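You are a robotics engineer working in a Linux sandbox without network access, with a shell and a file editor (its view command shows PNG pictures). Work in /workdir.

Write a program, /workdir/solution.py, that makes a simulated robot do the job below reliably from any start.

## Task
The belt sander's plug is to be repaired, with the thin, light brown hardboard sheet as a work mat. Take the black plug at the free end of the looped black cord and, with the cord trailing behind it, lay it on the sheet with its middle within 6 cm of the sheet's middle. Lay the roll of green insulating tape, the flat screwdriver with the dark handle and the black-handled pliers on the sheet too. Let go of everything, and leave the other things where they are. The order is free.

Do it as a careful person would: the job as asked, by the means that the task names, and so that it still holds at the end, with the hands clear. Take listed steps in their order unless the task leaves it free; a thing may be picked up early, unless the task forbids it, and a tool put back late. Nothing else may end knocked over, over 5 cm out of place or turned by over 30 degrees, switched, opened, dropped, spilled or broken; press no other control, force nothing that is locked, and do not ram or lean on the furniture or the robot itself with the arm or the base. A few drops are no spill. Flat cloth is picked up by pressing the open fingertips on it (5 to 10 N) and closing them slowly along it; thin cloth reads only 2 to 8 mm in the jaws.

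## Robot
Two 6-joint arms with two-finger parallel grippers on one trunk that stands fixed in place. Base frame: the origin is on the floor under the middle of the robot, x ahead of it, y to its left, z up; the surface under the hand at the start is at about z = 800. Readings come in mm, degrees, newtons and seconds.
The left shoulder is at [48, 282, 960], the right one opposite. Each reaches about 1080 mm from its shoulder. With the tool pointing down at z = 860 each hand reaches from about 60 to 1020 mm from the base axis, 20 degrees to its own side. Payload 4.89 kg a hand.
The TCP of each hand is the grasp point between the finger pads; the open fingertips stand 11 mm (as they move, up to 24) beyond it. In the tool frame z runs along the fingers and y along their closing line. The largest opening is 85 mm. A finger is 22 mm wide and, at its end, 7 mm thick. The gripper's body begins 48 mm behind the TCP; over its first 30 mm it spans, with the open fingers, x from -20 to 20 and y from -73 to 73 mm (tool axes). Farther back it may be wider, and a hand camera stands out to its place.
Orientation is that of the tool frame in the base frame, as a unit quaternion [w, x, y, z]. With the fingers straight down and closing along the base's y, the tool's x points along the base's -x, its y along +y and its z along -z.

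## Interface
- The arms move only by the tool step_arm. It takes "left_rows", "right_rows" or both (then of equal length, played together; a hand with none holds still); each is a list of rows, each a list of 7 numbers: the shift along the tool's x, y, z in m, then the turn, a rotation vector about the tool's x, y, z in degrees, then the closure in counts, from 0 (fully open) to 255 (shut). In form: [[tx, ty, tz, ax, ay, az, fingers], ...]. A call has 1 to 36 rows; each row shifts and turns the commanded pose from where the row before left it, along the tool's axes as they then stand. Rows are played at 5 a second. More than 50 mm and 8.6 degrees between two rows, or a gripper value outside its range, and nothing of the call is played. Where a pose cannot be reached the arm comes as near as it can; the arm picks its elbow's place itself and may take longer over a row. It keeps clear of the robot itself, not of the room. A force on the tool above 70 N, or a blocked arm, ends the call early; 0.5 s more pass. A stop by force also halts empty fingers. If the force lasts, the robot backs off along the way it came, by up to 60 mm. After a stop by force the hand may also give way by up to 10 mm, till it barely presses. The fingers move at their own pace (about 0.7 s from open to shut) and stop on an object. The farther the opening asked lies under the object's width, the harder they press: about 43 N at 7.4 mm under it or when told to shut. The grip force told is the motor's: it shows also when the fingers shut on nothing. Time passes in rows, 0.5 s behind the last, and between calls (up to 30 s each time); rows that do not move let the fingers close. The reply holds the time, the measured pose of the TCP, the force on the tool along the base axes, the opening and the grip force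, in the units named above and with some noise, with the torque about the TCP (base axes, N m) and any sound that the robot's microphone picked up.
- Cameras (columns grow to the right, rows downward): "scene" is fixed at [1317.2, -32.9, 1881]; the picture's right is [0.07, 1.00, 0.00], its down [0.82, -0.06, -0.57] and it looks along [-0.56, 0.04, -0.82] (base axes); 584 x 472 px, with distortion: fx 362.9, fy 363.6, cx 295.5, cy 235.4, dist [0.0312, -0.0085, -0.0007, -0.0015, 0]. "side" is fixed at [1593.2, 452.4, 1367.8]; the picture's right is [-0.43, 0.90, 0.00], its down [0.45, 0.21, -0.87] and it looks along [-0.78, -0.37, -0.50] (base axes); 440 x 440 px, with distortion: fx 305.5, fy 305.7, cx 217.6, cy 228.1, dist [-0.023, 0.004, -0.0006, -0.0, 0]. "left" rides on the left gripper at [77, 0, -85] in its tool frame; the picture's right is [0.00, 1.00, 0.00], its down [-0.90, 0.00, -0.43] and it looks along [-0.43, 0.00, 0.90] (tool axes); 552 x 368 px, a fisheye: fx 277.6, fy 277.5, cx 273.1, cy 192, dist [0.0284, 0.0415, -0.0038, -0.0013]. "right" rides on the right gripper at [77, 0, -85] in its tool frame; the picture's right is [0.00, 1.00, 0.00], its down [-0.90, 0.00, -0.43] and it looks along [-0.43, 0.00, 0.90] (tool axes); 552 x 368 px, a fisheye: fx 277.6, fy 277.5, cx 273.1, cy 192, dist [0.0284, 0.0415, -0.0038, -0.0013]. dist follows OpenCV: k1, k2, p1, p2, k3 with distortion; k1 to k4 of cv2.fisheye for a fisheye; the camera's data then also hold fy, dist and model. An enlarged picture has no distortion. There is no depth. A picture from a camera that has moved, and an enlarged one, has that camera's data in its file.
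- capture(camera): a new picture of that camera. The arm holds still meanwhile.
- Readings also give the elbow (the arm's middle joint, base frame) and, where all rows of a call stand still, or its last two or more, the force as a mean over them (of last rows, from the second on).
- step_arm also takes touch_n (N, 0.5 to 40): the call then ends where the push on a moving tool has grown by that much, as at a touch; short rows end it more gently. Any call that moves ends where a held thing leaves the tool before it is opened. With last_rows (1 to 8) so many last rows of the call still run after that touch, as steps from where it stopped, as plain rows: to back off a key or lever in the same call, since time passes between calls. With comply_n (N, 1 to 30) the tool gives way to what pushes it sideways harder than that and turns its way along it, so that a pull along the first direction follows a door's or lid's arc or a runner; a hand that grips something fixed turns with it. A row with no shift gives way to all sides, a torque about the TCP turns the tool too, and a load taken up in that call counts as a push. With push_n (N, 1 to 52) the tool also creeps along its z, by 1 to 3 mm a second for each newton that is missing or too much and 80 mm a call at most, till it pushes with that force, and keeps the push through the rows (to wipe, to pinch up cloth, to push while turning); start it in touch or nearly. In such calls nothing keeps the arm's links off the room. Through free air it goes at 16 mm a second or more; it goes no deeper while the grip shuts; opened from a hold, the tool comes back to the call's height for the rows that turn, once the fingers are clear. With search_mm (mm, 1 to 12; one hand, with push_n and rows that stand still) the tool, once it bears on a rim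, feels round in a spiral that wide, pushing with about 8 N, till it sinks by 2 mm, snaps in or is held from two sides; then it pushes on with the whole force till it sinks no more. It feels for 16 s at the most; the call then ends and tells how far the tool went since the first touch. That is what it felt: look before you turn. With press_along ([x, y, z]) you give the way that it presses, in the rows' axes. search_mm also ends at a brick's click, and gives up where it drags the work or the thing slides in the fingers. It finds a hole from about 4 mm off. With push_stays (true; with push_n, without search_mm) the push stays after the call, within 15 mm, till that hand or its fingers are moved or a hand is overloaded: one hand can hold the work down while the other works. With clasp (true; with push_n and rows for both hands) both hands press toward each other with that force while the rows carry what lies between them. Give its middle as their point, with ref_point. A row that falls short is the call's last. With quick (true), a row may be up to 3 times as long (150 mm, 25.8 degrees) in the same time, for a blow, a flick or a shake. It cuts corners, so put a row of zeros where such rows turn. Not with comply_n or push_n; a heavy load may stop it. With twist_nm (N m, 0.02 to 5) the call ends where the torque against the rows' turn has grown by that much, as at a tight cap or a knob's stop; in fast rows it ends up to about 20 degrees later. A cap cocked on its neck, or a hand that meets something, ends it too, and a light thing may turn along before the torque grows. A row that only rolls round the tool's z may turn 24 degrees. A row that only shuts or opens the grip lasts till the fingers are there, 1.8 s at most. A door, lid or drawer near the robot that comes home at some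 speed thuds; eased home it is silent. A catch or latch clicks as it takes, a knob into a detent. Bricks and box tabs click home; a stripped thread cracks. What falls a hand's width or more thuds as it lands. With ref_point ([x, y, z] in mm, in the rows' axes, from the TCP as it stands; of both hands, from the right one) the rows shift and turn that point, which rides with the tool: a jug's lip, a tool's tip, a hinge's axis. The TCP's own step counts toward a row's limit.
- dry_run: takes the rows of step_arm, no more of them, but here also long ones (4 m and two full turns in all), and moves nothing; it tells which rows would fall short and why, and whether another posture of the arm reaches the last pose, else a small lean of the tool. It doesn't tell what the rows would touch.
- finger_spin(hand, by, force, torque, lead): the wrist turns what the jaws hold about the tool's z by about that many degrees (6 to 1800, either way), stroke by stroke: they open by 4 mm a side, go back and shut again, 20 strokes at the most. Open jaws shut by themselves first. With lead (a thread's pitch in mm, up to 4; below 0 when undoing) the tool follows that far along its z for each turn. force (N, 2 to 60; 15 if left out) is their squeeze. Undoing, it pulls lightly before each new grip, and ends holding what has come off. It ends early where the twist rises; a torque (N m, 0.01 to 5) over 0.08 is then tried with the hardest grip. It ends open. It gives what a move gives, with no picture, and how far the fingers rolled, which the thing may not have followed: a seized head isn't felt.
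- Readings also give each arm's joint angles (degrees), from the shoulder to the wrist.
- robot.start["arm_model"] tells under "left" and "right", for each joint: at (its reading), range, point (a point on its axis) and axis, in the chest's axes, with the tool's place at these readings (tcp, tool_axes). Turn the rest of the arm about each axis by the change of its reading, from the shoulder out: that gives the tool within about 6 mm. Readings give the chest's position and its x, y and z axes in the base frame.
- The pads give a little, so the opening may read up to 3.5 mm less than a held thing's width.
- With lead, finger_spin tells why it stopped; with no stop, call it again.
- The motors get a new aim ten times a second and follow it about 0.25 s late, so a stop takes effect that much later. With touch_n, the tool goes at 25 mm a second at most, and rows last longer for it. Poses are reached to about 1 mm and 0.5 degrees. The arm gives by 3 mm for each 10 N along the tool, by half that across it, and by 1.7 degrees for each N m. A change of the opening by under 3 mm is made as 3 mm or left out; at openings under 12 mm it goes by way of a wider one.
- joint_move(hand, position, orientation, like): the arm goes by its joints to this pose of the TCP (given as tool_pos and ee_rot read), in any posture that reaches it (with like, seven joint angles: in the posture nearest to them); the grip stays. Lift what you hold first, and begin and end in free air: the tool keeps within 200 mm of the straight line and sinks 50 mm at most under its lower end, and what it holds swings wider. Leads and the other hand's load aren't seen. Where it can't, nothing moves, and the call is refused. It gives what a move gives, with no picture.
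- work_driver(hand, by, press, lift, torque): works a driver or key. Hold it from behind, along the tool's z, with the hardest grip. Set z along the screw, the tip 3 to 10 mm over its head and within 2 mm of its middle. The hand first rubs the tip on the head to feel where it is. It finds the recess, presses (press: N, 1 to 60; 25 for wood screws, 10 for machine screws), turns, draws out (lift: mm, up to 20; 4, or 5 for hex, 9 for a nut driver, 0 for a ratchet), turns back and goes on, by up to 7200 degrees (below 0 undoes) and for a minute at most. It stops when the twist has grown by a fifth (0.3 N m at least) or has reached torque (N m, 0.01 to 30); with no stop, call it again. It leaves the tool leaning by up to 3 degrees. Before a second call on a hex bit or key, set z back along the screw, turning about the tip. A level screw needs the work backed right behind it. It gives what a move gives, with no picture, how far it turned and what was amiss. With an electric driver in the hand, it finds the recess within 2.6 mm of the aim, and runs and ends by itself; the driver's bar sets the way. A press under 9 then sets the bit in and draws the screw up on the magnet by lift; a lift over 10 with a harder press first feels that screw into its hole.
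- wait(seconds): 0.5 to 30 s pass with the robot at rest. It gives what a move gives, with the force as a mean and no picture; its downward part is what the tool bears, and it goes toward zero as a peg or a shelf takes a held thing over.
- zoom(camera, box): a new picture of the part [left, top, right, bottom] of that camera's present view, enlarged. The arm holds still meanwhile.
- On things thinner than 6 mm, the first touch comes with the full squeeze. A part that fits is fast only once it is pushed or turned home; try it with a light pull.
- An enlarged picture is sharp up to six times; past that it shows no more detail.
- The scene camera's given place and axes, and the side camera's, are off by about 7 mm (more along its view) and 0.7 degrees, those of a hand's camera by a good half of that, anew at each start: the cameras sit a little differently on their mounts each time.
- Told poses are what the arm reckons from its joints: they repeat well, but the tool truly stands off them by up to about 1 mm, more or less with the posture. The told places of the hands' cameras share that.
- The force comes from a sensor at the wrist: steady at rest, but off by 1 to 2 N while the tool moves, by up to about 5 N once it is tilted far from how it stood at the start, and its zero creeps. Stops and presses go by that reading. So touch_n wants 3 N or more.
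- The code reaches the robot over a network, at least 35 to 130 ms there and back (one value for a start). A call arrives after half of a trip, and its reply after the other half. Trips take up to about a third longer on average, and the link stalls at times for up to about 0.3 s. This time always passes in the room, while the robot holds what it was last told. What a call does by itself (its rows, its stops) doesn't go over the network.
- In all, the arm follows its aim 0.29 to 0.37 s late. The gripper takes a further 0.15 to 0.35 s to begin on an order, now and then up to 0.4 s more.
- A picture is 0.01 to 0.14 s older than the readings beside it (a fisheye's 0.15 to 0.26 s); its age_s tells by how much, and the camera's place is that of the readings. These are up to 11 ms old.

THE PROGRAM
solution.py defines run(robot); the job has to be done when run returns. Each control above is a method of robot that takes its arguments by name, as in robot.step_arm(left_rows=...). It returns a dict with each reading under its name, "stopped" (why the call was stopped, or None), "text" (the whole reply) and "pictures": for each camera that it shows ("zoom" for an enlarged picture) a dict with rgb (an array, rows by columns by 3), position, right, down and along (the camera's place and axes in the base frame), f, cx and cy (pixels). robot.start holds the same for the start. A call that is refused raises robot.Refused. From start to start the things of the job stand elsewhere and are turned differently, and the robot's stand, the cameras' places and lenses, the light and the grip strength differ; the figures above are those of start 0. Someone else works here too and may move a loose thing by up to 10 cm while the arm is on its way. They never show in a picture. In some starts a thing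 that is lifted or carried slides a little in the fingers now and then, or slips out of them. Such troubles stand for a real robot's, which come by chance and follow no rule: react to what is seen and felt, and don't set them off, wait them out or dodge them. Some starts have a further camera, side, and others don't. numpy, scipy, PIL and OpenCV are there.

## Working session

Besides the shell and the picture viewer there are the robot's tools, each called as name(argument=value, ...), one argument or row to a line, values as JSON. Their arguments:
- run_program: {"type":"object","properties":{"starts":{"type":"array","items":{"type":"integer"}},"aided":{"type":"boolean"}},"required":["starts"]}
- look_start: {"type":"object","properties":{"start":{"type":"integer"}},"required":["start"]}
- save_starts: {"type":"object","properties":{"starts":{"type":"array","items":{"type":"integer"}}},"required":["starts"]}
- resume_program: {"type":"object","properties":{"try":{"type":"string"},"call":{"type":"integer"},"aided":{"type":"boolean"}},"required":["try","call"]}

Start 0 reads:
clock: 0.0
left_tool_pos: [581.4, 241.2, 1073.7]
left_ee_rot: [0.0, 0.0, 1.0, 0.0]
left_force: [0.0, 0.0, 0.0]
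left_moment: [0.0, 0.0, 0.0]
left_finger_gap: 85.1
left_grip_force: 0.1
left_joint angles: [4.8, 6.5, 0.0, 93.3, 99.8, 90.0, 4.9]
left_elbow: [108.1, 409.1, 1381.9]
right_tool_pos: [527.6, -188.5, 1093.1]
right_ee_rot: [0.0, 0.0, 1.0, 0.0]
right_force: [0.0, 0.0, 0.0]
right_moment: [0.0, 0.0, 0.0]
right_finger_gap: 85.1
right_grip_force: 0.0
right_joint angles: [11.5, 2.1, 0.0, 95.2, 97.2, 90.0, 11.4]
right_elbow: [73.8, -410.0, 1385.2]
chest position: [0.1, -0.1, 960.1]
chest axes: [[1.0, 0.0, 0.0], [0.0, 1.0, 0.0], [0.0, 0.0, 1.0]]
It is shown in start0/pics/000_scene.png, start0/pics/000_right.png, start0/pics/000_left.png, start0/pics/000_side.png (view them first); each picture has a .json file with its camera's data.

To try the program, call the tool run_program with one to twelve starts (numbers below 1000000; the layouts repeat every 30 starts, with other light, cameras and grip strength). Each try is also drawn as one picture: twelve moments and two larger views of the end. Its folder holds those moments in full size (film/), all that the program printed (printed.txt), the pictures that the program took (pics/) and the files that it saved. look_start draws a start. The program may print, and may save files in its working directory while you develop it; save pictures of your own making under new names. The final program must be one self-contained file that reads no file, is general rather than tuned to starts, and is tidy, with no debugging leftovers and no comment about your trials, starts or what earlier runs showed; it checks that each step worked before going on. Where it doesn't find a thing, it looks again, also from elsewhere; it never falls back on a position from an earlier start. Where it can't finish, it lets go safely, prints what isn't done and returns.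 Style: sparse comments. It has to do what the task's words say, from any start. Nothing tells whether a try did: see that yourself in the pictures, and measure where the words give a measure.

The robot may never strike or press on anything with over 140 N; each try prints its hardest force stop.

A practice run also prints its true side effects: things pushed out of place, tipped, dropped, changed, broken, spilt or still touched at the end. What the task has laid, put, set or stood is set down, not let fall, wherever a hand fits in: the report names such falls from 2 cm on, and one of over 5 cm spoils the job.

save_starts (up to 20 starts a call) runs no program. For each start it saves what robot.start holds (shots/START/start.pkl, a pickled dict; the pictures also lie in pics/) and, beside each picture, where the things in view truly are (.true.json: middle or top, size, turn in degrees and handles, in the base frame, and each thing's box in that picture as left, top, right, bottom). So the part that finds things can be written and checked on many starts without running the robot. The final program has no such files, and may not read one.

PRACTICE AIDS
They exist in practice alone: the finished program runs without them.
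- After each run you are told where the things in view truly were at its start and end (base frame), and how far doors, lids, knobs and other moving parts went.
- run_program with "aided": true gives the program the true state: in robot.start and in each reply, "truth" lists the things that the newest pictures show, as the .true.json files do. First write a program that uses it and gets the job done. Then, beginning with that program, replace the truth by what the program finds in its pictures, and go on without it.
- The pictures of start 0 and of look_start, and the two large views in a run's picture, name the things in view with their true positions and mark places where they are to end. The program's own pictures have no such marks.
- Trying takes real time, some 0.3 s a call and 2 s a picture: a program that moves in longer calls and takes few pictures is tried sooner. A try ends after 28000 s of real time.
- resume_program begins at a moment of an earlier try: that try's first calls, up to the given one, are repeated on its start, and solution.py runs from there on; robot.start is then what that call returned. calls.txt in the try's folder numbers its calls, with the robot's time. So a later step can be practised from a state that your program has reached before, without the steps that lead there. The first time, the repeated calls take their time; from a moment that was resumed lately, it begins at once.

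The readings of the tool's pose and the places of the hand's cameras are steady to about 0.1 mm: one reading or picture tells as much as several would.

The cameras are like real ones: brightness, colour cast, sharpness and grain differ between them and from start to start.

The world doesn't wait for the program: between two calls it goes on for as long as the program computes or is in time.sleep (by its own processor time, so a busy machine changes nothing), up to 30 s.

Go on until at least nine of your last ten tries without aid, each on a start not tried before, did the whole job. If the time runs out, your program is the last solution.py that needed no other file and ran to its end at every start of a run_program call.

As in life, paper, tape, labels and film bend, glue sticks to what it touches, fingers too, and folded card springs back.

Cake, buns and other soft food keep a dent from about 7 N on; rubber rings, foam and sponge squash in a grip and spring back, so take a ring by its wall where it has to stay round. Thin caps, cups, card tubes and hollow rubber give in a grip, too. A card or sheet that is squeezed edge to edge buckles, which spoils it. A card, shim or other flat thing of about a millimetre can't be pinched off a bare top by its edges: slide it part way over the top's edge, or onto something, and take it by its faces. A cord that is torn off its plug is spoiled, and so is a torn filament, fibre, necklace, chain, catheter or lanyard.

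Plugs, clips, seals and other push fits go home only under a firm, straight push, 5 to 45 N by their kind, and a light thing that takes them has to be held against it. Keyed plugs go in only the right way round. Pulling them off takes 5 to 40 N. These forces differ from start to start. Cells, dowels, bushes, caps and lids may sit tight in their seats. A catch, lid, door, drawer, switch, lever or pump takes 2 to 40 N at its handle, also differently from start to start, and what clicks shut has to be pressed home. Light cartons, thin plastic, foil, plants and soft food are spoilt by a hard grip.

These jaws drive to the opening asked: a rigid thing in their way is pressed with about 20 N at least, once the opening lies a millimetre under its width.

```bash
cd /workdir; ls -laR . | head -50; cat start0/pics/*.json; nproc; free -g; python3 -c "import cv2, scipy, numpy; print(cv2.__version__, scipy.__version__, numpy.__version__)"; pip list 2>/dev/null
```

```text
.:
total 16
drwxr-xr-x  4 agent agent 4096 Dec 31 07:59 .
drwxr-xr-x 22 root  root  4096 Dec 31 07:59 ..
drwxr-xr-x  2 agent agent 4096 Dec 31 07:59 pics
drwxr-xr-x  3 agent agent 4096 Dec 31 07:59 start0

./pics:
total 8
drwxr-xr-x 2 agent agent 4096 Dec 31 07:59 .
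drwxr-xr-x 4 agent agent 4096 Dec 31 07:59 ..

./start0:
total 12
drwxr-xr-x 3 agent agent 4096 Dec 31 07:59 .
drwxr-xr-x 4 agent agent 4096 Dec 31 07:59 ..
drwxr-xr-x 2 agent agent 4096 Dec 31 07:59 pics

./start0/pics:
total 1248
drwxr-xr-x 2 agent agent   4096 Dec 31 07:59 .
drwxr-xr-x 3 agent agent   4096 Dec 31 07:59 ..
-rw-r--r-- 1 agent agent    270 Jan  1  1970 000_left.json
-rw-r--r-- 1 agent agent 265916 Jan  1  1970 000_left.png
-rw-r--r-- 1 agent agent    265 Jan  1  1970 000_right.json
-rw-r--r-- 1 agent agent 297541 Jan  1  1970 000_right.png
-rw-r--r-- 1 agent agent    276 Jan  1  1970 000_scene.json
-rw-r--r-- 1 agent agent 426150 Jan  1  1970 000_scene.png
-rw-r--r-- 1 agent agent    272 Jan  1  1970 000_side.json
-rw-r--r-- 1 agent agent 257581 Jan  1  1970 000_side.png
{"position": [505.5, 241.3, 1160.1], "right": [-0.0005, 1.0, 0.0007], "down": [0.9026, 0.0002, 0.4305], "along": [0.4305, 0.0008, -0.9026], "f": 277.6, "cx": 273.1, "cy": 192.0, "fy": 277.5, "dist": [0.0284, 0.0415, -0.0038, -0.0013], "model": "fisheye", "age_s": 0.186}{"position": [451.2, -188.1, 1178.5], "right": [-0.0005, 1.0, 0.001], "down": [0.903, 0.0, 0.4296], "along": [0.4296, 0.0011, -0.903], "f": 277.6, "cx": 273.1, "cy": 192.0, "fy": 277.5, "dist": [0.0284, 0.0415, -0.0038, -0.0013], "model": "fisheye", "age_s": 0.221}{"position": [1317.2, -32.9, 1881.0], "right": [0.0676, 0.9977, 0.0], "down": [0.8231, -0.0557, -0.5652], "along": [-0.5639, 0.0382, -0.8249], "f": 362.9, "cx": 295.5, "cy": 235.4, "fy": 363.6, "dist": [0.0312, -0.0085, -0.0007, -0.0015, 0], "model": "radial", "age_s": 0.042}{"position": [1593.2, 452.4, 1367.8], "right": [-0.4304, 0.9026, 0.0], "down": [0.4471, 0.2132, -0.8687], "along": [-0.7841, -0.3739, -0.4953], "f": 305.5, "cx": 217.6, "cy": 228.1, "fy": 305.7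, "dist": [-0.023, 0.004, -0.0006, -0.0, 0], "model": "radial", "age_s": 0.027}2
               total        used        free      shared  buff/cache   available
Mem:               3           0           3           0           0           3
Swap:              0           0           0
4.12.0 1.16.1 2.3.5
```

View /workdir/start0/pics/000_scene.png

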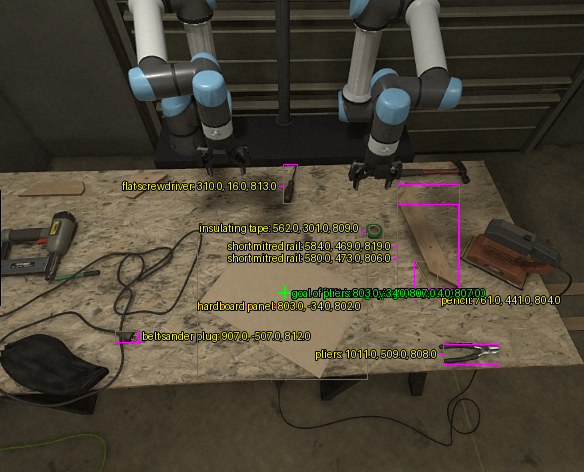

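View /workdir/start0/pics/000_right.png

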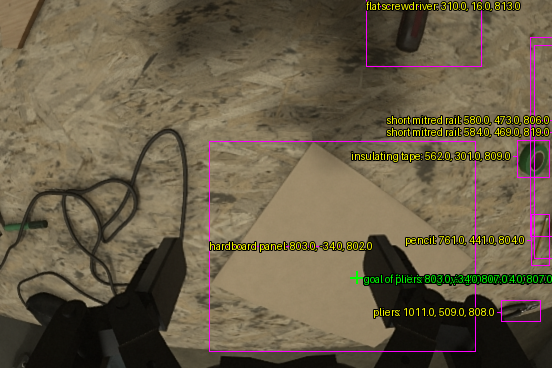

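View /workdir/start0/pics/000_left.png

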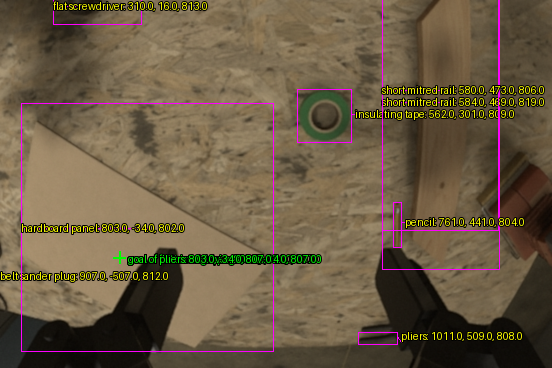

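View /workdir/start0/pics/000_side.png

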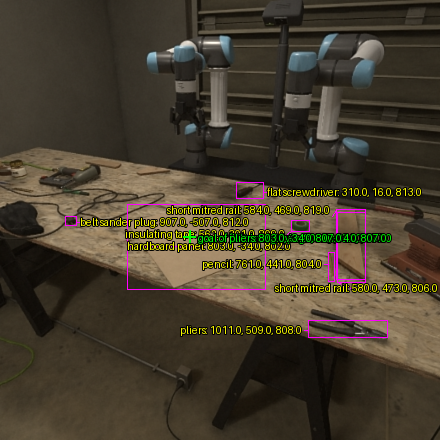

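save_starts(
  starts=[0,1,2,3,4,5,6,7,8,9,10,11,12,13,14,15,16,17,18,19],
)

```text
shots/0: start.pkl, pics/000_scene.true.json, pics/000_right.true.json, pics/000_left.true.json, pics/000_side.true.json
shots/1: start.pkl, pics/000_scene.true.json, pics/000_right.true.json, pics/000_left.true.json, pics/000_side.true.json
shots/2: start.pkl, pics/000_scene.true.json, pics/000_right.true.json, pics/000_left.true.json, pics/000_side.true.json
shots/3: start.pkl, pics/000_scene.true.json, pics/000_right.true.json, pics/000_left.true.json, pics/000_side.true.json
shots/4: start.pkl, pics/000_scene.true.json, pics/000_right.true.json, pics/000_left.true.json, pics/000_side.true.json
shots/5: start.pkl, pics/000_scene.true.json, pics/000_right.true.json, pics/000_left.true.json, pics/000_side.true.json
shots/6: start.pkl, pics/000_scene.true.json, pics/000_right.true.json, pics/000_left.true.json, pics/000_side.true.json
shots/7: start.pkl, pics/000_scene.true.json, pics/000_right.true.json, pics/000_left.true.json, pics/000_side.true.json
shots/8: start.pkl, pics/000_scene.true.json, pics/000_right.true.json, pics/000_left.true.json, pics/000_side.true.json
shots/9: start.pkl, pics/000_scene.true.json, pics/000_right.true.json, pics/000_left.true.json, pics/000_side.true.json
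shots/10: start.pkl, pics/000_scene.true.json, pics/000_right.true.json, pics/000_left.true.json, pics/000_side.true.json
shots/11: start.pkl, pics/000_scene.true.json, pics/000_right.true.json, pics/000_left.true.json, pics/000_side.true.json
shots/12: start.pkl, pics/000_scene.true.json, pics/000_right.true.json, pics/000_left.true.json, pics/000_side.true.json
shots/13: start.pkl, pics/000_scene.true.json, pics/000_right.true.json, pics/000_left.true.json, pics/000_side.true.json
shots/14: start.pkl, pics/000_scene.true.json, pics/000_right.true.json, pics/000_left.true.json, pics/000_side.true.json
shots/15: start.pkl, pics/000_scene.true.json, pics/000_right.true.json, pics/000_left.true.json, pics/000_side.true.json
shots/16: start.pkl, pics/000_scene.true.json, pics/000_right.true.json, pics/000_left.true.json, pics/000_side.true.json
shots/17: start.pkl, pics/000_scene.true.json, pics/000_right.true.json, pics/000_left.true.json, pics/000_side.true.json
shots/18: start.pkl, pics/000_scene.true.json, pics/000_right.true.json, pics/000_left.true.json, pics/000_side.true.json
shots/19: start.pkl, pics/000_scene.true.json, pics/000_right.true.json, pics/000_left.true.json, pics/000_side.true.json
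```

```bash
cd /workdir; ls -R shots/0; cat shots/0/pics/*scene.true.json; python3 -c "
import pickle
d=pickle.load(open('shots/0/start.pkl','rb'))
for k,v in d.items():
    if k!='pictures': print(k,v)
for k,v in d['pictures'].items():
    print(k,{a:(b if a!='rgb' else b.shape) for a,b in v.items()})
"
```

```text
shots/0:
pics
start.pkl

shots/0/pics:
000_left.json
000_left.png
000_left.true.json
000_right.json
000_right.png
000_right.true.json
000_scene.json
000_scene.png
000_scene.true.json
000_side.json
000_side.png
000_side.true.json
{"time_s": 0.0, "things": [{"name": "belt sander plug", "centre": [907.0, -507.0, 812.0], "size": [31.0, 23.0, 50.0], "yaw": -18.0, "tilt": 87, "foot_top_z": [798.0, 826.0], "box": [115, 331, 138, 342]}, {"name": "hardboard panel", "centre": [803.0, -34.0, 802.0], "size": [440.0, 320.0, 4.0], "yaw": 57.0, "tilt": 0, "foot_top_z": [800.0, 804.0], "box": [197, 233, 367, 379]}, {"name": "insulating tape", "centre": [562.0, 301.0, 809.0], "size": [62.0, 62.0, 19.0], "yaw": -2.0, "tilt": 0, "foot_top_z": [800.0, 819.0], "box": [365, 223, 383, 239]}, {"name": "flat screwdriver", "centre": [310.0, 16.0, 813.0], "size": [215.0, 32.0, 32.0], "yaw": 167.0, "tilt": 5, "foot_top_z": [792.0, 834.0], "box": [283, 164, 297, 203]}, {"name": "pliers", "centre": [1011.0, 509.0, 808.0], "size": [173.0, 40.0, 16.0], "yaw": 92.0, "tilt": 1, "foot_top_z": [798.0, 817.0], "handles": [[1005.0, 469.0, 807.0]], "box": [443, 344, 499, 364]}, {"name": "short mitred rail", "centre": [584.0, 469.0, 819.0], "size": [452.0, 72.0, 13.0], "yaw": -172.0, "tilt": 0, "foot_top_z": [813.0, 826.0], "box": [397, 184, 459, 288]}, {"name": "short mitred rail", "centre": [580.0, 473.0, 806.0], "size": [452.0, 72.0, 13.0], "yaw": -172.0, "tilt": 0, "foot_top_z": [800.0, 813.0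], "box": [397, 204, 458, 289]}, {"name": "pencil", "centre": [761.0, 441.0, 804.0], "size": [8.0, 7.0, 147.0], "yaw": 103.0, "tilt": 90, "foot_top_z": [800.0, 808.0], "box": [414, 261, 437, 299]}]}stopped None
text clock: 0.0
left_tool_pos: [581.4, 241.2, 1073.7]
left_ee_rot: [0.0, 0.0, 1.0, 0.0]
left_force: [0.0, 0.0, 0.0]
left_moment: [0.0, 0.0, 0.0]
left_finger_gap: 85.1
left_grip_force: 0.1
left_joint angles: [4.8, 6.5, 0.0, 93.3, 99.8, 90.0, 4.9]
left_elbow: [108.1, 409.1, 1381.9]
right_tool_pos: [527.6, -188.5, 1093.1]
right_ee_rot: [0.0, 0.0, 1.0, 0.0]
right_force: [0.0, 0.0, 0.0]
right_moment: [0.0, 0.0, 0.0]
right_finger_gap: 85.1
right_grip_force: 0.0
right_joint angles: [11.5, 2.1, 0.0, 95.2, 97.2, 90.0, 11.4]
right_elbow: [73.8, -410.0, 1385.2]
chest position: [0.1, -0.1, 960.1]
chest axes: [[1.0, 0.0, 0.0], [0.0, 1.0, 0.0], [0.0, 0.0, 1.0]]
clock 0.0
left_tool_pos [581.4, 241.2, 1073.7]
left_ee_rot [0.0, 0.0, 1.0, 0.0]
left_force [0.0, 0.0, 0.0]
left_moment [0.0, 0.0, 0.0]
left_finger_gap 85.1
left_grip_force 0.1
left_joint angles [4.8, 6.5, 0.0, 93.3, 99.8, 90.0, 4.9]
left_elbow [108.1, 409.1, 1381.9]
right_tool_pos [527.6, -188.5, 1093.1]
right_ee_rot [0.0, 0.0, 1.0, 0.0]
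right_force [0.0, 0.0, 0.0]
right_moment [0.0, 0.0, 0.0]
right_finger_gap 85.1
right_grip_force 0.0
right_joint angles [11.5, 2.1, 0.0, 95.2, 97.2, 90.0, 11.4]
right_elbow [73.8, -410.0, 1385.2]
chest position [0.1, -0.1, 960.1]
chest axes [[1.0, 0.0, 0.0], [0.0, 1.0, 0.0], [0.0, 0.0, 1.0]]
arm_model {'left': {'at': [4.84, 6.53, 0.0, 93.25, 99.81, 89.97, 4.86], 'range': [[-170.0, 170.0], [-95.0, 112.0], [0.0, 0.0], [2.0, 164.0], [-66.0, 273.0], [-170.0, 170.0], [-175.0, 175.0]], 'point': [[60.0, 420.0, 0.0], [48.4, 282.5, 0.0], [48.4, 282.5, 0.0], [107.6, 408.9, 422.2], [492.5, 376.4, 355.6], [481.8, 249.8, 355.6], [581.5, 241.3, 255.7]], 'axis': [[0.0, 0.0, -1.0], [0.0844, 0.9964, 0.0], [0.0, 0.0, 0.0], [0.0844, 0.9964, 0.0], [-0.0844, -0.9964, 0.0], [0.9964, -0.0844, 0.0004], [-0.0004, 0.0005, 1.0]], 'slides': [False, False, False, False, False, False, False], 'tcp': [581.6, 241.2, 113.6], 'tool_axes': [[-1.0, -0.0004, -0.0004], [-0.0004, 1.0, -0.0005], [0.0004, -0.0005, -1.0]]}, 'right': {'at': [11.46, 2.11, 0.0, 95.15, 97.24, 89.99, 11.43], 'range': [[-170.0, 170.0], [-95.0, 112.0], [0.0, 0.0], [2.0, 164.0], [-66.0, 273.0], [-170.0, 170.0], [-175.0, 175.0]], 'point': [[60.0, -420.0, 0.0], [32.6, -284.8, 0.0], [32.6, -284.8, 0.0], [74.0, -410.0, 424.7], [455.1, -332.8, 375.1], [429.8, -208.3, 375.1], [527.8, -188.4, 275.1]], 'axis': [[0.0, 0.0, 1.0], [-0.1987, 0.9801, 0.0], [0.0, 0.0, 0.0], [-0.1987, 0.9801, 0.0], [0.1987, -0.9801, 0.0], [-0.9801, -0.1987, 0.0005], [-0.0005, 0.0001, -1.0]], 'slides': [False, False, False, False, False, False, False], 'tcp': [527.7, -188.4, 133.0], 'tool_axes': [[-1.0, -0.0005, 0.0005], [-0.0005, 1.0, 0.0001], [-0.0005, 0.0001, -1.0]]}}
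scene {'position': array([1317.2,  -32.9, 1881. ]), 'right': array([0.0676, 0.9977, 0.    ]), 'down': array([ 0.8231, -0.0557, -0.5652]), 'along': array([-0.5639,  0.0382, -0.8249]), 'f': 362.9, 'cx': 295.5, 'cy': 235.4, 'fy': 363.6, 'dist': array([ 0.0312, -0.0085, -0.0007, -0.0015,  0.    ]), 'model': 'radial', 'age_s': 0.042, 'rgb': (472, 584, 3)}
right {'position': array([ 451.2, -188.1, 1178.5]), 'right': array([-5.e-04,  1.e+00,  1.e-03]), 'down': array([0.903 , 0.    , 0.4296]), 'along': array([ 0.4296,  0.0011, -0.903 ]), 'f': 277.6, 'cx': 273.1, 'cy': 192.0, 'fy': 277.5, 'dist': array([ 0.0284,  0.0415, -0.0038, -0.0013]), 'model': 'fisheye', 'age_s': 0.221, 'rgb': (368, 552, 3)}
left {'position': array([ 505.5,  241.3, 1160.1]), 'right': array([-5.e-04,  1.e+00,  7.e-04]), 'down': array([9.026e-01, 2.000e-04, 4.305e-01]), 'along': array([ 4.305e-01,  8.000e-04, -9.026e-01]), 'f': 277.6, 'cx': 273.1, 'cy': 192.0, 'fy': 277.5, 'dist': array([ 0.0284,  0.0415, -0.0038, -0.0013]), 'model': 'fisheye', 'age_s': 0.186, 'rgb': (368, 552, 3)}
side {'position': array([1593.2,  452.4, 1367.8]), 'right': array([-0.4304,  0.9026,  0.    ]), 'down': array([ 0.4471,  0.2132, -0.8687]), 'along': array([-0.7841, -0.3739, -0.4953]), 'f': 305.5, 'cx': 217.6, 'cy': 228.1, 'fy': 305.7, 'dist': array([-0.023 ,  0.004 , -0.0006, -0.    ,  0.    ]), 'model': 'radial', 'age_s': 0.027, 'rgb': (440, 440, 3)}
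```

```bash
cd /workdir; mkdir -p my; cat > mont.py <<'E'
import cv2, numpy as np, sys
def mont(ims, cols, out, labels=None):
    h=max(i.shape[0] for i in ims); w=max(i.shape[1] for i in ims)
    rows=(len(ims)+cols-1)//cols
    M=np.zeros((rows*h,cols*w,3),np.uint8)
    for k,i in enumerate(ims):
        i=i.copy()
        if i.ndim==2: i=cv2.cvtColor(i,cv2.COLOR_GRAY2BGR)
        if labels: cv2.putText(i,str(labels[k]),(5,18),0,0.6,(0,255,255),2)
        M[(k//cols)*h:(k//cols)*h+i.shape[0],(k%cols)*w:(k%cols)*w+i.shape[1]]=i
    cv2.imwrite(out,M)
if __name__=='__main__':
    out=sys.argv[1]; cols=int(sys.argv[2]); fs=sys.argv[3:]
    mont([cv2.imread(f) for f in fs],cols,out,[f[-28:] for f in fs])
E
python3 - <<'E'
from mont import *
import json,pickle
for a in range(0,20,6):
    r=range(a,min(a+6,20))
    mont([cv2.imread(f'shots/{i}/pics/000_scene.png') for i in r],3,f'my/sc{a}.png',list(r))
for i in range(20):
    t=json.load(open(f'shots/{i}/pics/000_scene.true.json'))['things']
    d=pickle.load(open(f'shots/{i}/start.pkl','rb'))
    print(i, d['pictures']['scene']['position'], d['pictures']['scene']['f'], d['pictures']['scene']['rgb'].shape, list(d['pictures']), d['left_tool_pos'], d['right_tool_pos'], d['chest position'], d['pictures']['left']['f'],d['pictures']['left']['model'],d['pictures']['left']['rgb'].shape)
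    for x in t: print('    ',x['name'],x['centre'],x['size'],x['yaw'],x['tilt'],x['foot_top_z'],x.get('handles',''))
E
```

```text
0 [1317.2  -32.9 1881. ] 362.9 (472, 584, 3) ['scene', 'right', 'left', 'side'] [581.4, 241.2, 1073.7] [527.6, -188.5, 1093.1] [0.1, -0.1, 960.1] 277.6 fisheye (368, 552, 3)
     belt sander plug [907.0, -507.0, 812.0] [31.0, 23.0, 50.0] -18.0 87 [798.0, 826.0] 
     hardboard panel [803.0, -34.0, 802.0] [440.0, 320.0, 4.0] 57.0 0 [800.0, 804.0] 
     insulating tape [562.0, 301.0, 809.0] [62.0, 62.0, 19.0] -2.0 0 [800.0, 819.0] 
     flat screwdriver [310.0, 16.0, 813.0] [215.0, 32.0, 32.0] 167.0 5 [792.0, 834.0] 
     pliers [1011.0, 509.0, 808.0] [173.0, 40.0, 16.0] 92.0 1 [798.0, 817.0] [[1005.0, 469.0, 807.0]]
     short mitred rail [584.0, 469.0, 819.0] [452.0, 72.0, 13.0] -172.0 0 [813.0, 826.0] 
     short mitred rail [580.0, 473.0, 806.0] [452.0, 72.0, 13.0] -172.0 0 [800.0, 813.0] 
     pencil [761.0, 441.0, 804.0] [8.0, 7.0, 147.0] 103.0 90 [800.0, 808.0] 
1 [ 798.1 -796.2 1801.9] 448.1 (472, 584, 3) ['scene', 'right', 'left', 'side'] [589.8, 301.2, 1115.1] [405.0, -601.0, 1111.7] [0.1, -0.2, 959.9] 277.6 fisheye (368, 552, 3)
     belt sander plug [957.0, -457.0, 812.0] [31.0, 23.0, 50.0] -18.0 87 [798.0, 826.0] 
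     hardboard panel [943.0, 25.0, 802.0] [440.0, 320.0, 4.0] 99.0 0 [800.0, 804.0] 
     insulating tape [688.0, 198.0, 809.0] [62.0, 62.0, 19.0] -82.0 0 [800.0, 819.0] 
     flat screwdriver [453.0, -31.0, 813.0] [215.0, 32.0, 32.0] 50.0 5 [792.0, 834.0] 
     pliers [994.0, 459.0, 808.0] [173.0, 40.0, 16.0] 7.0 1 [798.0, 817.0] [[953.0, 461.0, 807.0]]
     knotty offcut [360.0, -500.0, 806.0] [145.0, 119.0, 13.0] 90.0 0 [800.0, 813.0] 
     short mitred rail [634.0, 519.0, 819.0] [452.0, 72.0, 13.0] -172.0 0 [813.0, 826.0] 
     short mitred rail [630.0, 523.0, 806.0] [452.0, 72.0, 13.0] -172.0 0 [800.0, 813.0] 
     plain offcut [360.0, -850.0, 807.0] [236.0, 66.0, 13.0] 90.0 0 [800.0, 813.0] 
     brad nailer [636.0, -821.0, 826.0] [246.0, 64.0, 230.0] 0.0 94 [778.0, 875.0] 
     pencil [811.0, 491.0, 804.0] [8.0, 7.0, 147.0] 103.0 90 [800.0, 808.0] 
2 [ 963.9 -800.  1630.6] 445.3 (472, 584, 3) ['scene', 'right', 'left', 'side'] [603.7, 387.9, 1134.3] [440.8, -530.1, 1090.5] [-0.1, -0.1, 960.0] 277.6 fisheye (368, 552, 3)
     belt sander plug [957.0, -357.0, 812.0] [31.0, 23.0, 50.0] -18.0 87 [798.0, 826.0] 
     hardboard panel [841.0, 61.0, 802.0] [440.0, 320.0, 4.0] -168.0 0 [800.0, 804.0] 
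     insulating tape [640.0, 443.0, 809.0] [62.0, 62.0, 19.0] -2.0 0 [800.0, 819.0] 
     flat screwdriver [492.0, 214.0, 813.0] [215.0, 32.0, 32.0] 134.0 5 [792.0, 834.0] 
     pliers [996.0, 595.0, 808.0] [173.0, 40.0, 16.0] 66.0 1 [798.0, 817.0] [[973.0, 561.0, 807.0]]
     knotty offcut [360.0, -400.0, 806.0] [145.0, 119.0, 13.0] 90.0 0 [800.0, 813.0] 
     brad nailer [637.0, -721.0, 826.0] [246.0, 64.0, 230.0] 0.0 94 [778.0, 875.0] 
     plain offcut [360.0, -750.0, 807.0] [236.0, 66.0, 13.0] 90.0 0 [800.0, 813.0] 
     short mitred rail [634.0, 620.0, 819.0] [452.0, 72.0, 13.0] -172.0 0 [813.0, 826.0] 
     short mitred rail [629.0, 624.0, 806.0] [452.0, 72.0, 13.0] -172.0 0 [800.0, 813.0] 
     marker cap [741.0, -508.0, 809.0] [18.0, 16.0, 46.0] -103.0 89 [800.0, 819.0] 
     marker pen [749.0, -575.0, 808.0] [14.0, 14.0, 88.0] -102.0 89 [800.0, 815.0] Traceback (most recent call last):
  File "<stdin>", line 10, in <module>
KeyError: 'size'
```

View /workdir/my/sc0.png

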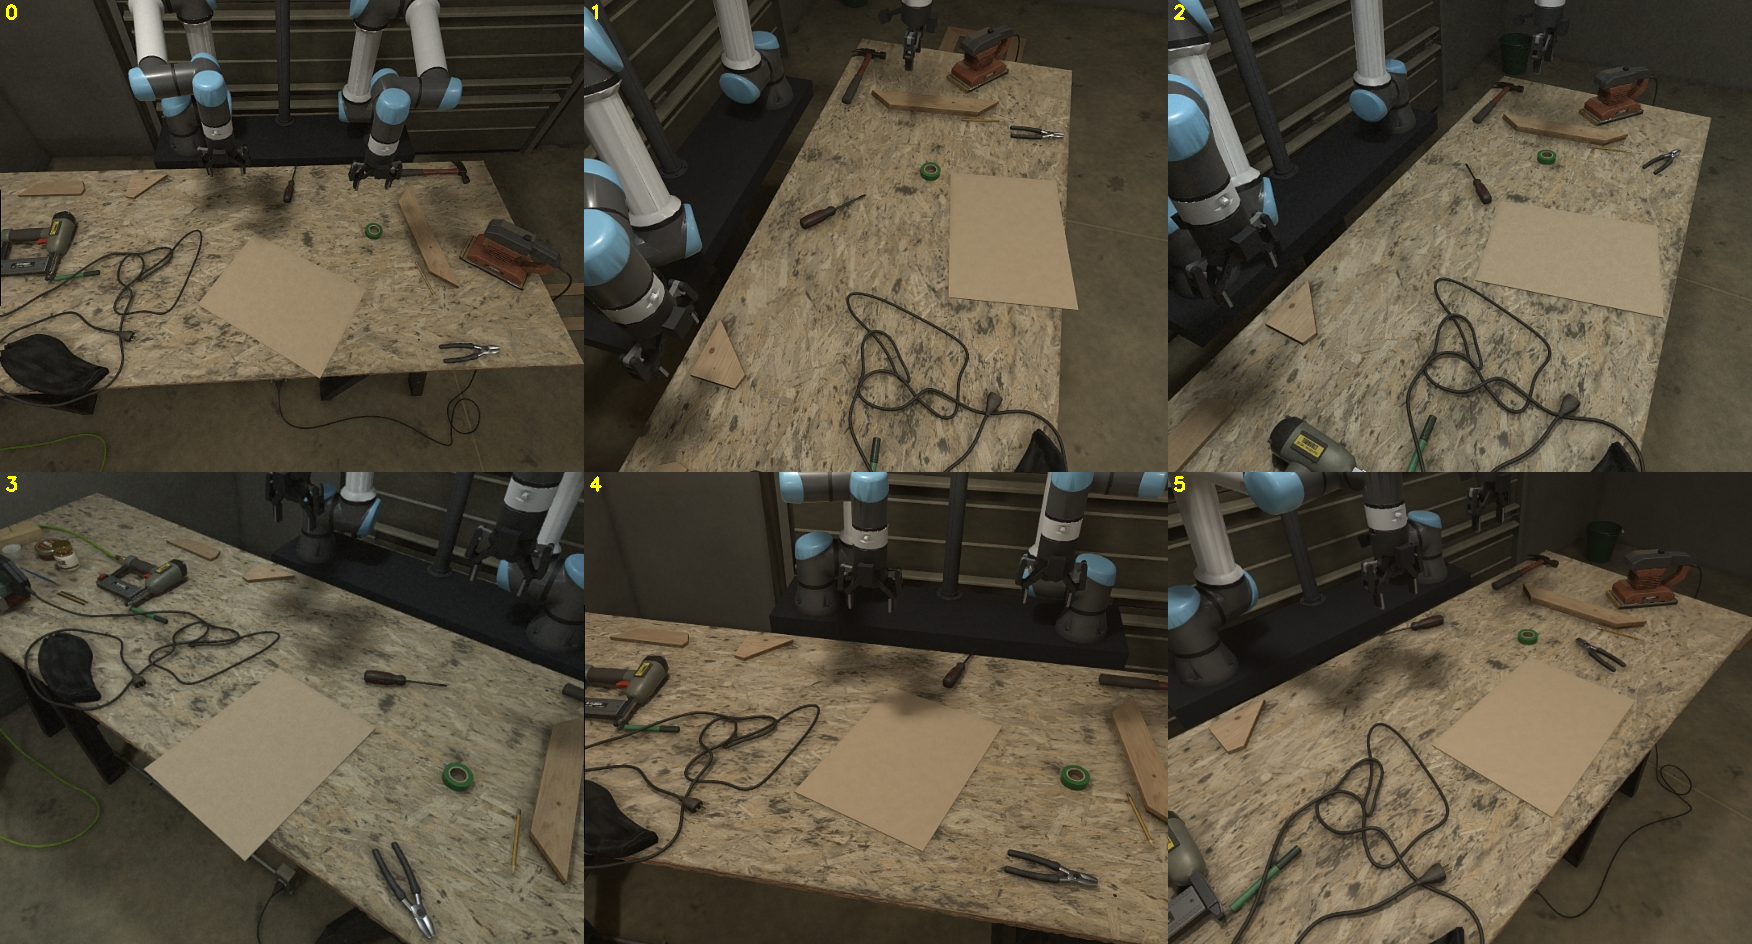

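```bash
cd /workdir; python3 - <<'E'
import json,pickle,glob
for i in range(20):
    T={}
    for f in glob.glob(f'shots/{i}/pics/*.true.json'):
        for x in json.load(open(f))['things']: T[x['name']]=x
    d=pickle.load(open(f'shots/{i}/start.pkl','rb'))
    print(i, d['pictures']['scene']['position'], d['pictures']['scene']['f'], len(d['pictures']), d['left_tool_pos'], d['right_tool_pos'], d['chest position'][2], d['pictures']['left']['f'],d['left_ee_rot'],d['right_ee_rot'])
    print('    ',' | '.join(f"{n.split()[-1]} {[int(v) for v in T[n]['centre']]} {T[n]['yaw']:.0f}" for n in ['belt sander plug','hardboard panel','insulating tape','flat screwdriver','pliers'] if n in T))
    if i==2 or i==3:
        for n,x in T.items(): print('        ',{k:v for k,v in x.items() if k!='box'})
E
```

```text
0 [1317.2  -32.9 1881. ] 362.9 4 [581.4, 241.2, 1073.7] [527.6, -188.5, 1093.1] 960.1 277.6 [0.0, 0.0, 1.0, 0.0] [0.0, 0.0, 1.0, 0.0]
     plug [907, -507, 812] -18 | panel [803, -34, 802] 57 | tape [562, 301, 809] -2 | screwdriver [310, 16, 813] 167 | pliers [1011, 509, 808] 92
1 [ 798.1 -796.2 1801.9] 448.1 4 [589.8, 301.2, 1115.1] [405.0, -601.0, 1111.7] 959.9 277.6 [0.0, 0.0, 1.0, 0.0] [-0.002, 0.004, 1.0, 0.0]
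     plug [957, -457, 812] -18 | panel [943, 25, 802] 99 | tape [688, 198, 809] -82 | screwdriver [453, -31, 813] 50 | pliers [994, 459, 808] 7
2 [ 963.9 -800.  1630.6] 445.3 4 [603.7, 387.9, 1134.3] [440.8, -530.1, 1090.5] 960.0 277.6 [-0.001, -0.002, 1.0, 0.0] [0.0, -0.001, 1.0, 0.001]
     plug [957, -357, 812] -18 | panel [841, 61, 802] -168 | tape [640, 443, 809] -2 | screwdriver [492, 214, 813] 134 | pliers [996, 595, 808] 66
         {'name': 'belt sander plug', 'centre': [957.0, -357.0, 812.0], 'size': [31.0, 23.0, 50.0], 'yaw': -18.0, 'tilt': 87, 'foot_top_z': [798.0, 826.0]}
         {'name': 'hardboard panel', 'centre': [841.0, 61.0, 802.0], 'size': [440.0, 320.0, 4.0], 'yaw': -168.0, 'tilt': 0, 'foot_top_z': [800.0, 804.0]}
         {'name': 'insulating tape', 'centre': [640.0, 443.0, 809.0], 'size': [62.0, 62.0, 19.0], 'yaw': -2.0, 'tilt': 0, 'foot_top_z': [800.0, 819.0]}
         {'name': 'flat screwdriver', 'centre': [492.0, 214.0, 813.0], 'size': [215.0, 32.0, 32.0], 'yaw': 134.0, 'tilt': 5, 'foot_top_z': [792.0, 834.0]}
         {'name': 'pliers', 'centre': [996.0, 595.0, 808.0], 'size': [173.0, 40.0, 16.0], 'yaw': 66.0, 'tilt': 1, 'foot_top_z': [798.0, 817.0], 'handles': [[973.0, 561.0, 807.0]]}
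         {'name': 'knotty offcut', 'centre': [360.0, -400.0, 806.0], 'size': [145.0, 119.0, 13.0], 'yaw': 90.0, 'tilt': 0, 'foot_top_z': [800.0, 813.0]}
         {'name': 'brad nailer', 'centre': [637.0, -721.0, 826.0], 'size': [246.0, 64.0, 230.0], 'yaw': 0.0, 'tilt': 94, 'foot_top_z': [778.0, 875.0]}
         {'name': 'plain offcut', 'centre': [360.0, -750.0, 807.0], 'size': [236.0, 66.0, 13.0], 'yaw': 90.0, 'tilt': 0, 'foot_top_z': [800.0, 813.0]}
         {'name': 'short mitred rail', 'centre': [629.0, 624.0, 806.0], 'size': [452.0, 72.0, 13.0], 'yaw': -172.0, 'tilt': 0, 'foot_top_z': [800.0, 813.0]}
         {'name': 'marker cap', 'centre': [741.0, -508.0, 809.0], 'size': [18.0, 16.0, 46.0], 'yaw': -103.0, 'tilt': 89, 'foot_top_z': [800.0, 819.0]}
         {'name': 'marker pen', 'centre': [749.0, -575.0, 808.0], 'size': [14.0, 14.0, 88.0], 'yaw': -102.0, 'tilt': 89, 'foot_top_z': [800.0, 815.0]}
         {'name': 'safety tip', 'centre': [760.0, -632.0, 823.0], 'moves': 'slides', 'axis': [-1.0, -0.01, 0.08], 'now': -0.0, 'shut_open': [0.0, 5.0]}
         {'name': 'nailer magazine', 'centre': [713.0, -734.0, 827.0], 'handles': [[714.0, -811.0, 832.0]], 'moves': 'slides', 'axis': [0.0, -1.0, -0.07], 'now': 0.0, 'shut_open': [0.0, 140.0]}
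         {'name': 'pencil', 'centre': [811.0, 591.0, 804.0], 'size': [8.0, 7.0, 147.0], 'yaw': 103.0, 'tilt': 90, 'foot_top_z': [800.0, 808.0]}
         {'name': 'coupler sleeve', 'centre': [591.0, -848.0, 821.0], 'handles': [[591.0, -848.0, 821.0]], 'moves': 'slides', 'axis': [0.0, -1.0, -0.07], 'now': -0.0, 'shut_open': [0.0, 5.0]}
3 [1335.6  437.  1614.9] 445.8 4 [478.6, 291.5, 1140.2] [535.6, -165.7, 1158.3] 960.0 277.6 [0.0, 0.0, 1.0, 0.0] [0.0, 0.0, 1.0, 0.0]
     plug [907, -407, 812] -18 | panel [878, 3, 802] 175 | tape [696, 392, 809] -92 | screwdriver [496, 164, 813] 119 | pliers [983, 408, 808] 56
         {'name': 'belt sander plug', 'centre': [907.0, -407.0, 812.0], 'size': [31.0, 23.0, 50.0], 'yaw': -18.0, 'tilt': 87, 'foot_top_z': [798.0, 826.0]}
         {'name': 'hardboard panel', 'centre': [878.0, 3.0, 802.0], 'size': [440.0, 320.0, 4.0], 'yaw': 175.0, 'tilt': 0, 'foot_top_z': [800.0, 804.0]}
         {'name': 'insulating tape', 'centre': [696.0, 392.0, 809.0], 'size': [62.0, 62.0, 19.0], 'yaw': -92.0, 'tilt': 0, 'foot_top_z': [800.0, 819.0]}
         {'name': 'flat screwdriver', 'centre': [496.0, 164.0, 813.0], 'size': [215.0, 32.0, 32.0], 'yaw': 119.0, 'tilt': 5, 'foot_top_z': [792.0, 834.0]}
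         {'name': 'pliers', 'centre': [983.0, 408.0, 808.0], 'size': [173.0, 40.0, 16.0], 'yaw': 56.0, 'tilt': 1, 'foot_top_z': [798.0, 817.0], 'handles': [[954.0, 379.0, 807.0]]}
         {'name': 'short mitred rail', 'centre': [580.0, 573.0, 806.0], 'size': [452.0, 72.0, 13.0], 'yaw': -172.0, 'tilt': 0, 'foot_top_z': [800.0, 813.0]}
4 [1729.5  105.  1787.7] 593.1 4 [502.3, 248.5, 1129.7] [542.3, -142.3, 1096.8] 960.0 277.6 [0.0, 0.0, 1.0, 0.0] [0.0, 0.0, 1.0, 0.0]
     plug [957, -457, 812] -18 | panel [722, -26, 802] -19 | tape [721, 363, 809] -89 | screwdriver [339, 77, 813] 162 | pliers [993, 301, 808] 83
5 [1235.1 -619.7 1537.8] 418.1 4 [497.7, 257.5, 1139.0] [550.4, -104.6, 1088.8] 960.2 277.6 [-0.001, -0.001, 1.0, 0.0] [0.0, 0.0, 1.0, 0.001]
     plug [957, -407, 812] -18 | panel [861, 48, 802] 96 | tape [618, 323, 809] 114 | screwdriver [317, 110, 813] -114 | pliers [822, 404, 808] 167
6 [1293.1 -202.3 1749.1] 355.6 4 [572.1, 365.3, 1110.4] [550.0, -110.9, 1141.6] 960.1 277.6 [0.0, 0.0, 1.0, 0.0] [0.001, -0.003, 1.0, 0.0]
     plug [907, -357, 812] -18 | panel [859, 104, 802] -83 | tape [656, 453, 809] 151 | screwdriver [352, 174, 813] 49 | pliers [947, 650, 808] 141
7 [1328.6  375.2 1717.3] 390.6 4 [572.7, 178.4, 1133.3] [643.7, -204.3, 1065.5] 960.1 277.6 [0.0, 0.0, 1.0, 0.0] [0.0, 0.0, 1.0, 0.0]
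     plug [907, -507, 812] -18 | panel [738, -117, 802] 170 | tape [530, 239, 809] 119 | screwdriver [313, -56, 813] 167 | pliers [977, 444, 808] 86
8 [1378.4 -304.8 1702.8] 369.8 4 [524.4, 358.9, 1067.2] [550.3, -105.2, 1130.9] 960.1 277.6 [0.0, 0.0, 1.0, 0.0] [0.0, 0.0, 1.0, 0.0]
     plug [957, -407, 812] -18 | panel [902, 94, 802] 157 | tape [677, 442, 809] 30 | screwdriver [505, 220, 813] -38 | pliers [973, 575, 808] -131
9 [1059.7  530.7 1797.5] 368.4 4 [507.4, 238.0, 1125.6] [526.0, -193.0, 1150.4] 959.8 277.6 [0.0, 0.0, 1.0, 0.0] [0.0, 0.0, 1.0, 0.0]
     plug [957, -407, 812] -18 | panel [832, 42, 802] -152 | tape [785, 346, 809] -161 | screwdriver [341, -203, 813] -99 | pliers [1031, 411, 808] -136
10 [1421.5 -311.2 1507.3] 442.9 4 [616.8, 327.6, 1154.0] [532.8, -175.8, 1129.6] 960.0 277.6 [0.0, 0.001, 1.0, -0.001] [0.0, 0.001, 1.0, -0.001]
     plug [907, -407, 812] -18 | panel [912, 38, 802] 93 | tape [537, 421, 809] -145 | screwdriver [327, 65, 813] -168 | pliers [784, 373, 808] 100
11 [1100.   871.1 1687.8] 374.4 4 [608.9, 398.7, 1114.2] [543.7, -135.4, 1149.4] 960.1 277.6 [0.0, 0.0, 1.0, 0.0] [0.0, 0.0, 1.0, 0.0]
     plug [957, -407, 812] -18 | panel [762, 97, 802] -82 | tape [723, 450, 809] 79 | screwdriver [468, -134, 813] -103 | pliers [1025, 618, 808] 179
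12 [1554.7  230.4 1631.6] 366.6 4 [584.6, 406.2, 1053.5] [619.4, -161.4, 1069.8] 960.1 277.6 [0.0, 0.0, 1.0, 0.0] [0.001, 0.0, 1.0, 0.0]
     plug [907, -357, 812] -18 | panel [910, 157, 802] -89 | tape [693, 423, 809] -21 | screwdriver [513, 86, 813] -140 | pliers [946, 645, 808] 97
13 [1370.2  432.5 1510. ] 429.7 4 [529.4, 184.3, 1124.7] [562.9, -223.6, 1146.4] 960.2 277.6 [0.0, 0.0, 1.0, 0.0] [0.0, 0.0, 1.0, 0.001]
     plug [957, -407, 812] -18 | panel [869, 40, 802] 177 | tape [747, 286, 809] 173 | screwdriver [358, -176, 813] -126 | pliers [1006, 316, 808] -70
14 [1285.3  358.4 1734.5] 405.6 4 [607.8, 316.3, 1098.6] [607.5, -220.5, 1053.9] 960.1 277.6 [0.0, 0.0, 1.0, 0.0] [0.0, 0.0, 1.0, 0.0]
     plug [907, -507, 812] -18 | panel [783, -1, 802] 20 | tape [601, 303, 809] -19 | screwdriver [379, 214, 813] 82 | pliers [936, 469, 808] 165
15 [1351.6  446.5 1593.2] 401.8 4 [611.3, 300.7, 1080.1] [541.1, -145.7, 1096.6] 960.1 277.6 [0.0, 0.0, 1.0, 0.0] [0.0, 0.0, 1.0, 0.0]
     plug [957, -407, 812] -18 | panel [800, 8, 802] -6 | tape [704, 384, 809] 30 | screwdriver [360, -206, 813] -153 | pliers [997, 385, 808] 98
16 [1267.3  173.  1769.7] 437.5 4 [494.6, 263.6, 1160.9] [543.2, -138.4, 1123.8] 960.0 277.6 [0.0, -0.001, 1.0, 0.0] [0.0, 0.0, 1.0, 0.0]
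     plug [907, -457, 812] -18 | panel [804, -6, 802] 14 | tape [734, 296, 809] -147 | screwdriver [425, 313, 813] 101 | pliers [966, 379, 808] 119
17 [1155.3  823.8 1633.2] 372.3 4 [505.7, 242.6, 1111.6] [466.3, -86.4, 1157.4] 960.2 277.6 [0.0, -0.001, 1.0, 0.0] [0.0, 0.0, 1.0, 0.001]
     plug [957, -457, 812] -18 | panel [876, 44, 802] -153 | tape [650, 390, 809] 86 | screwdriver [492, 104, 813] 26 | pliers [1041, 533, 808] 108
18 [1115.3  598.9 1838.5] 358.0 4 [642.2, 430.0, 1105.8] [536.4, -162.8, 1119.8] 960.1 277.6 [0.001, -0.003, 1.0, -0.002] [0.0, -0.001, 1.0, 0.0]
     plug [957, -457, 812] -18 | panel [867, 66, 802] -22 | tape [773, 386, 809] 26 | screwdriver [390, -57, 813] -16 | pliers [1009, 525, 808] 1
19 [1240.3  313.5 1751.1] 435.2 4 [488.1, 275.5, 1111.7] [547.1, -123.7, 1073.5] 960.0 277.6 [0.0, 0.0, 1.0, 0.0] [0.0, 0.001, 1.0, 0.0]
     plug [907, -407, 812] -18 | panel [869, 68, 802] 85 | tape [685, 401, 809] 161 | screwdriver [493, 71, 813] 149 | pliers [882, 447, 808] 14
```

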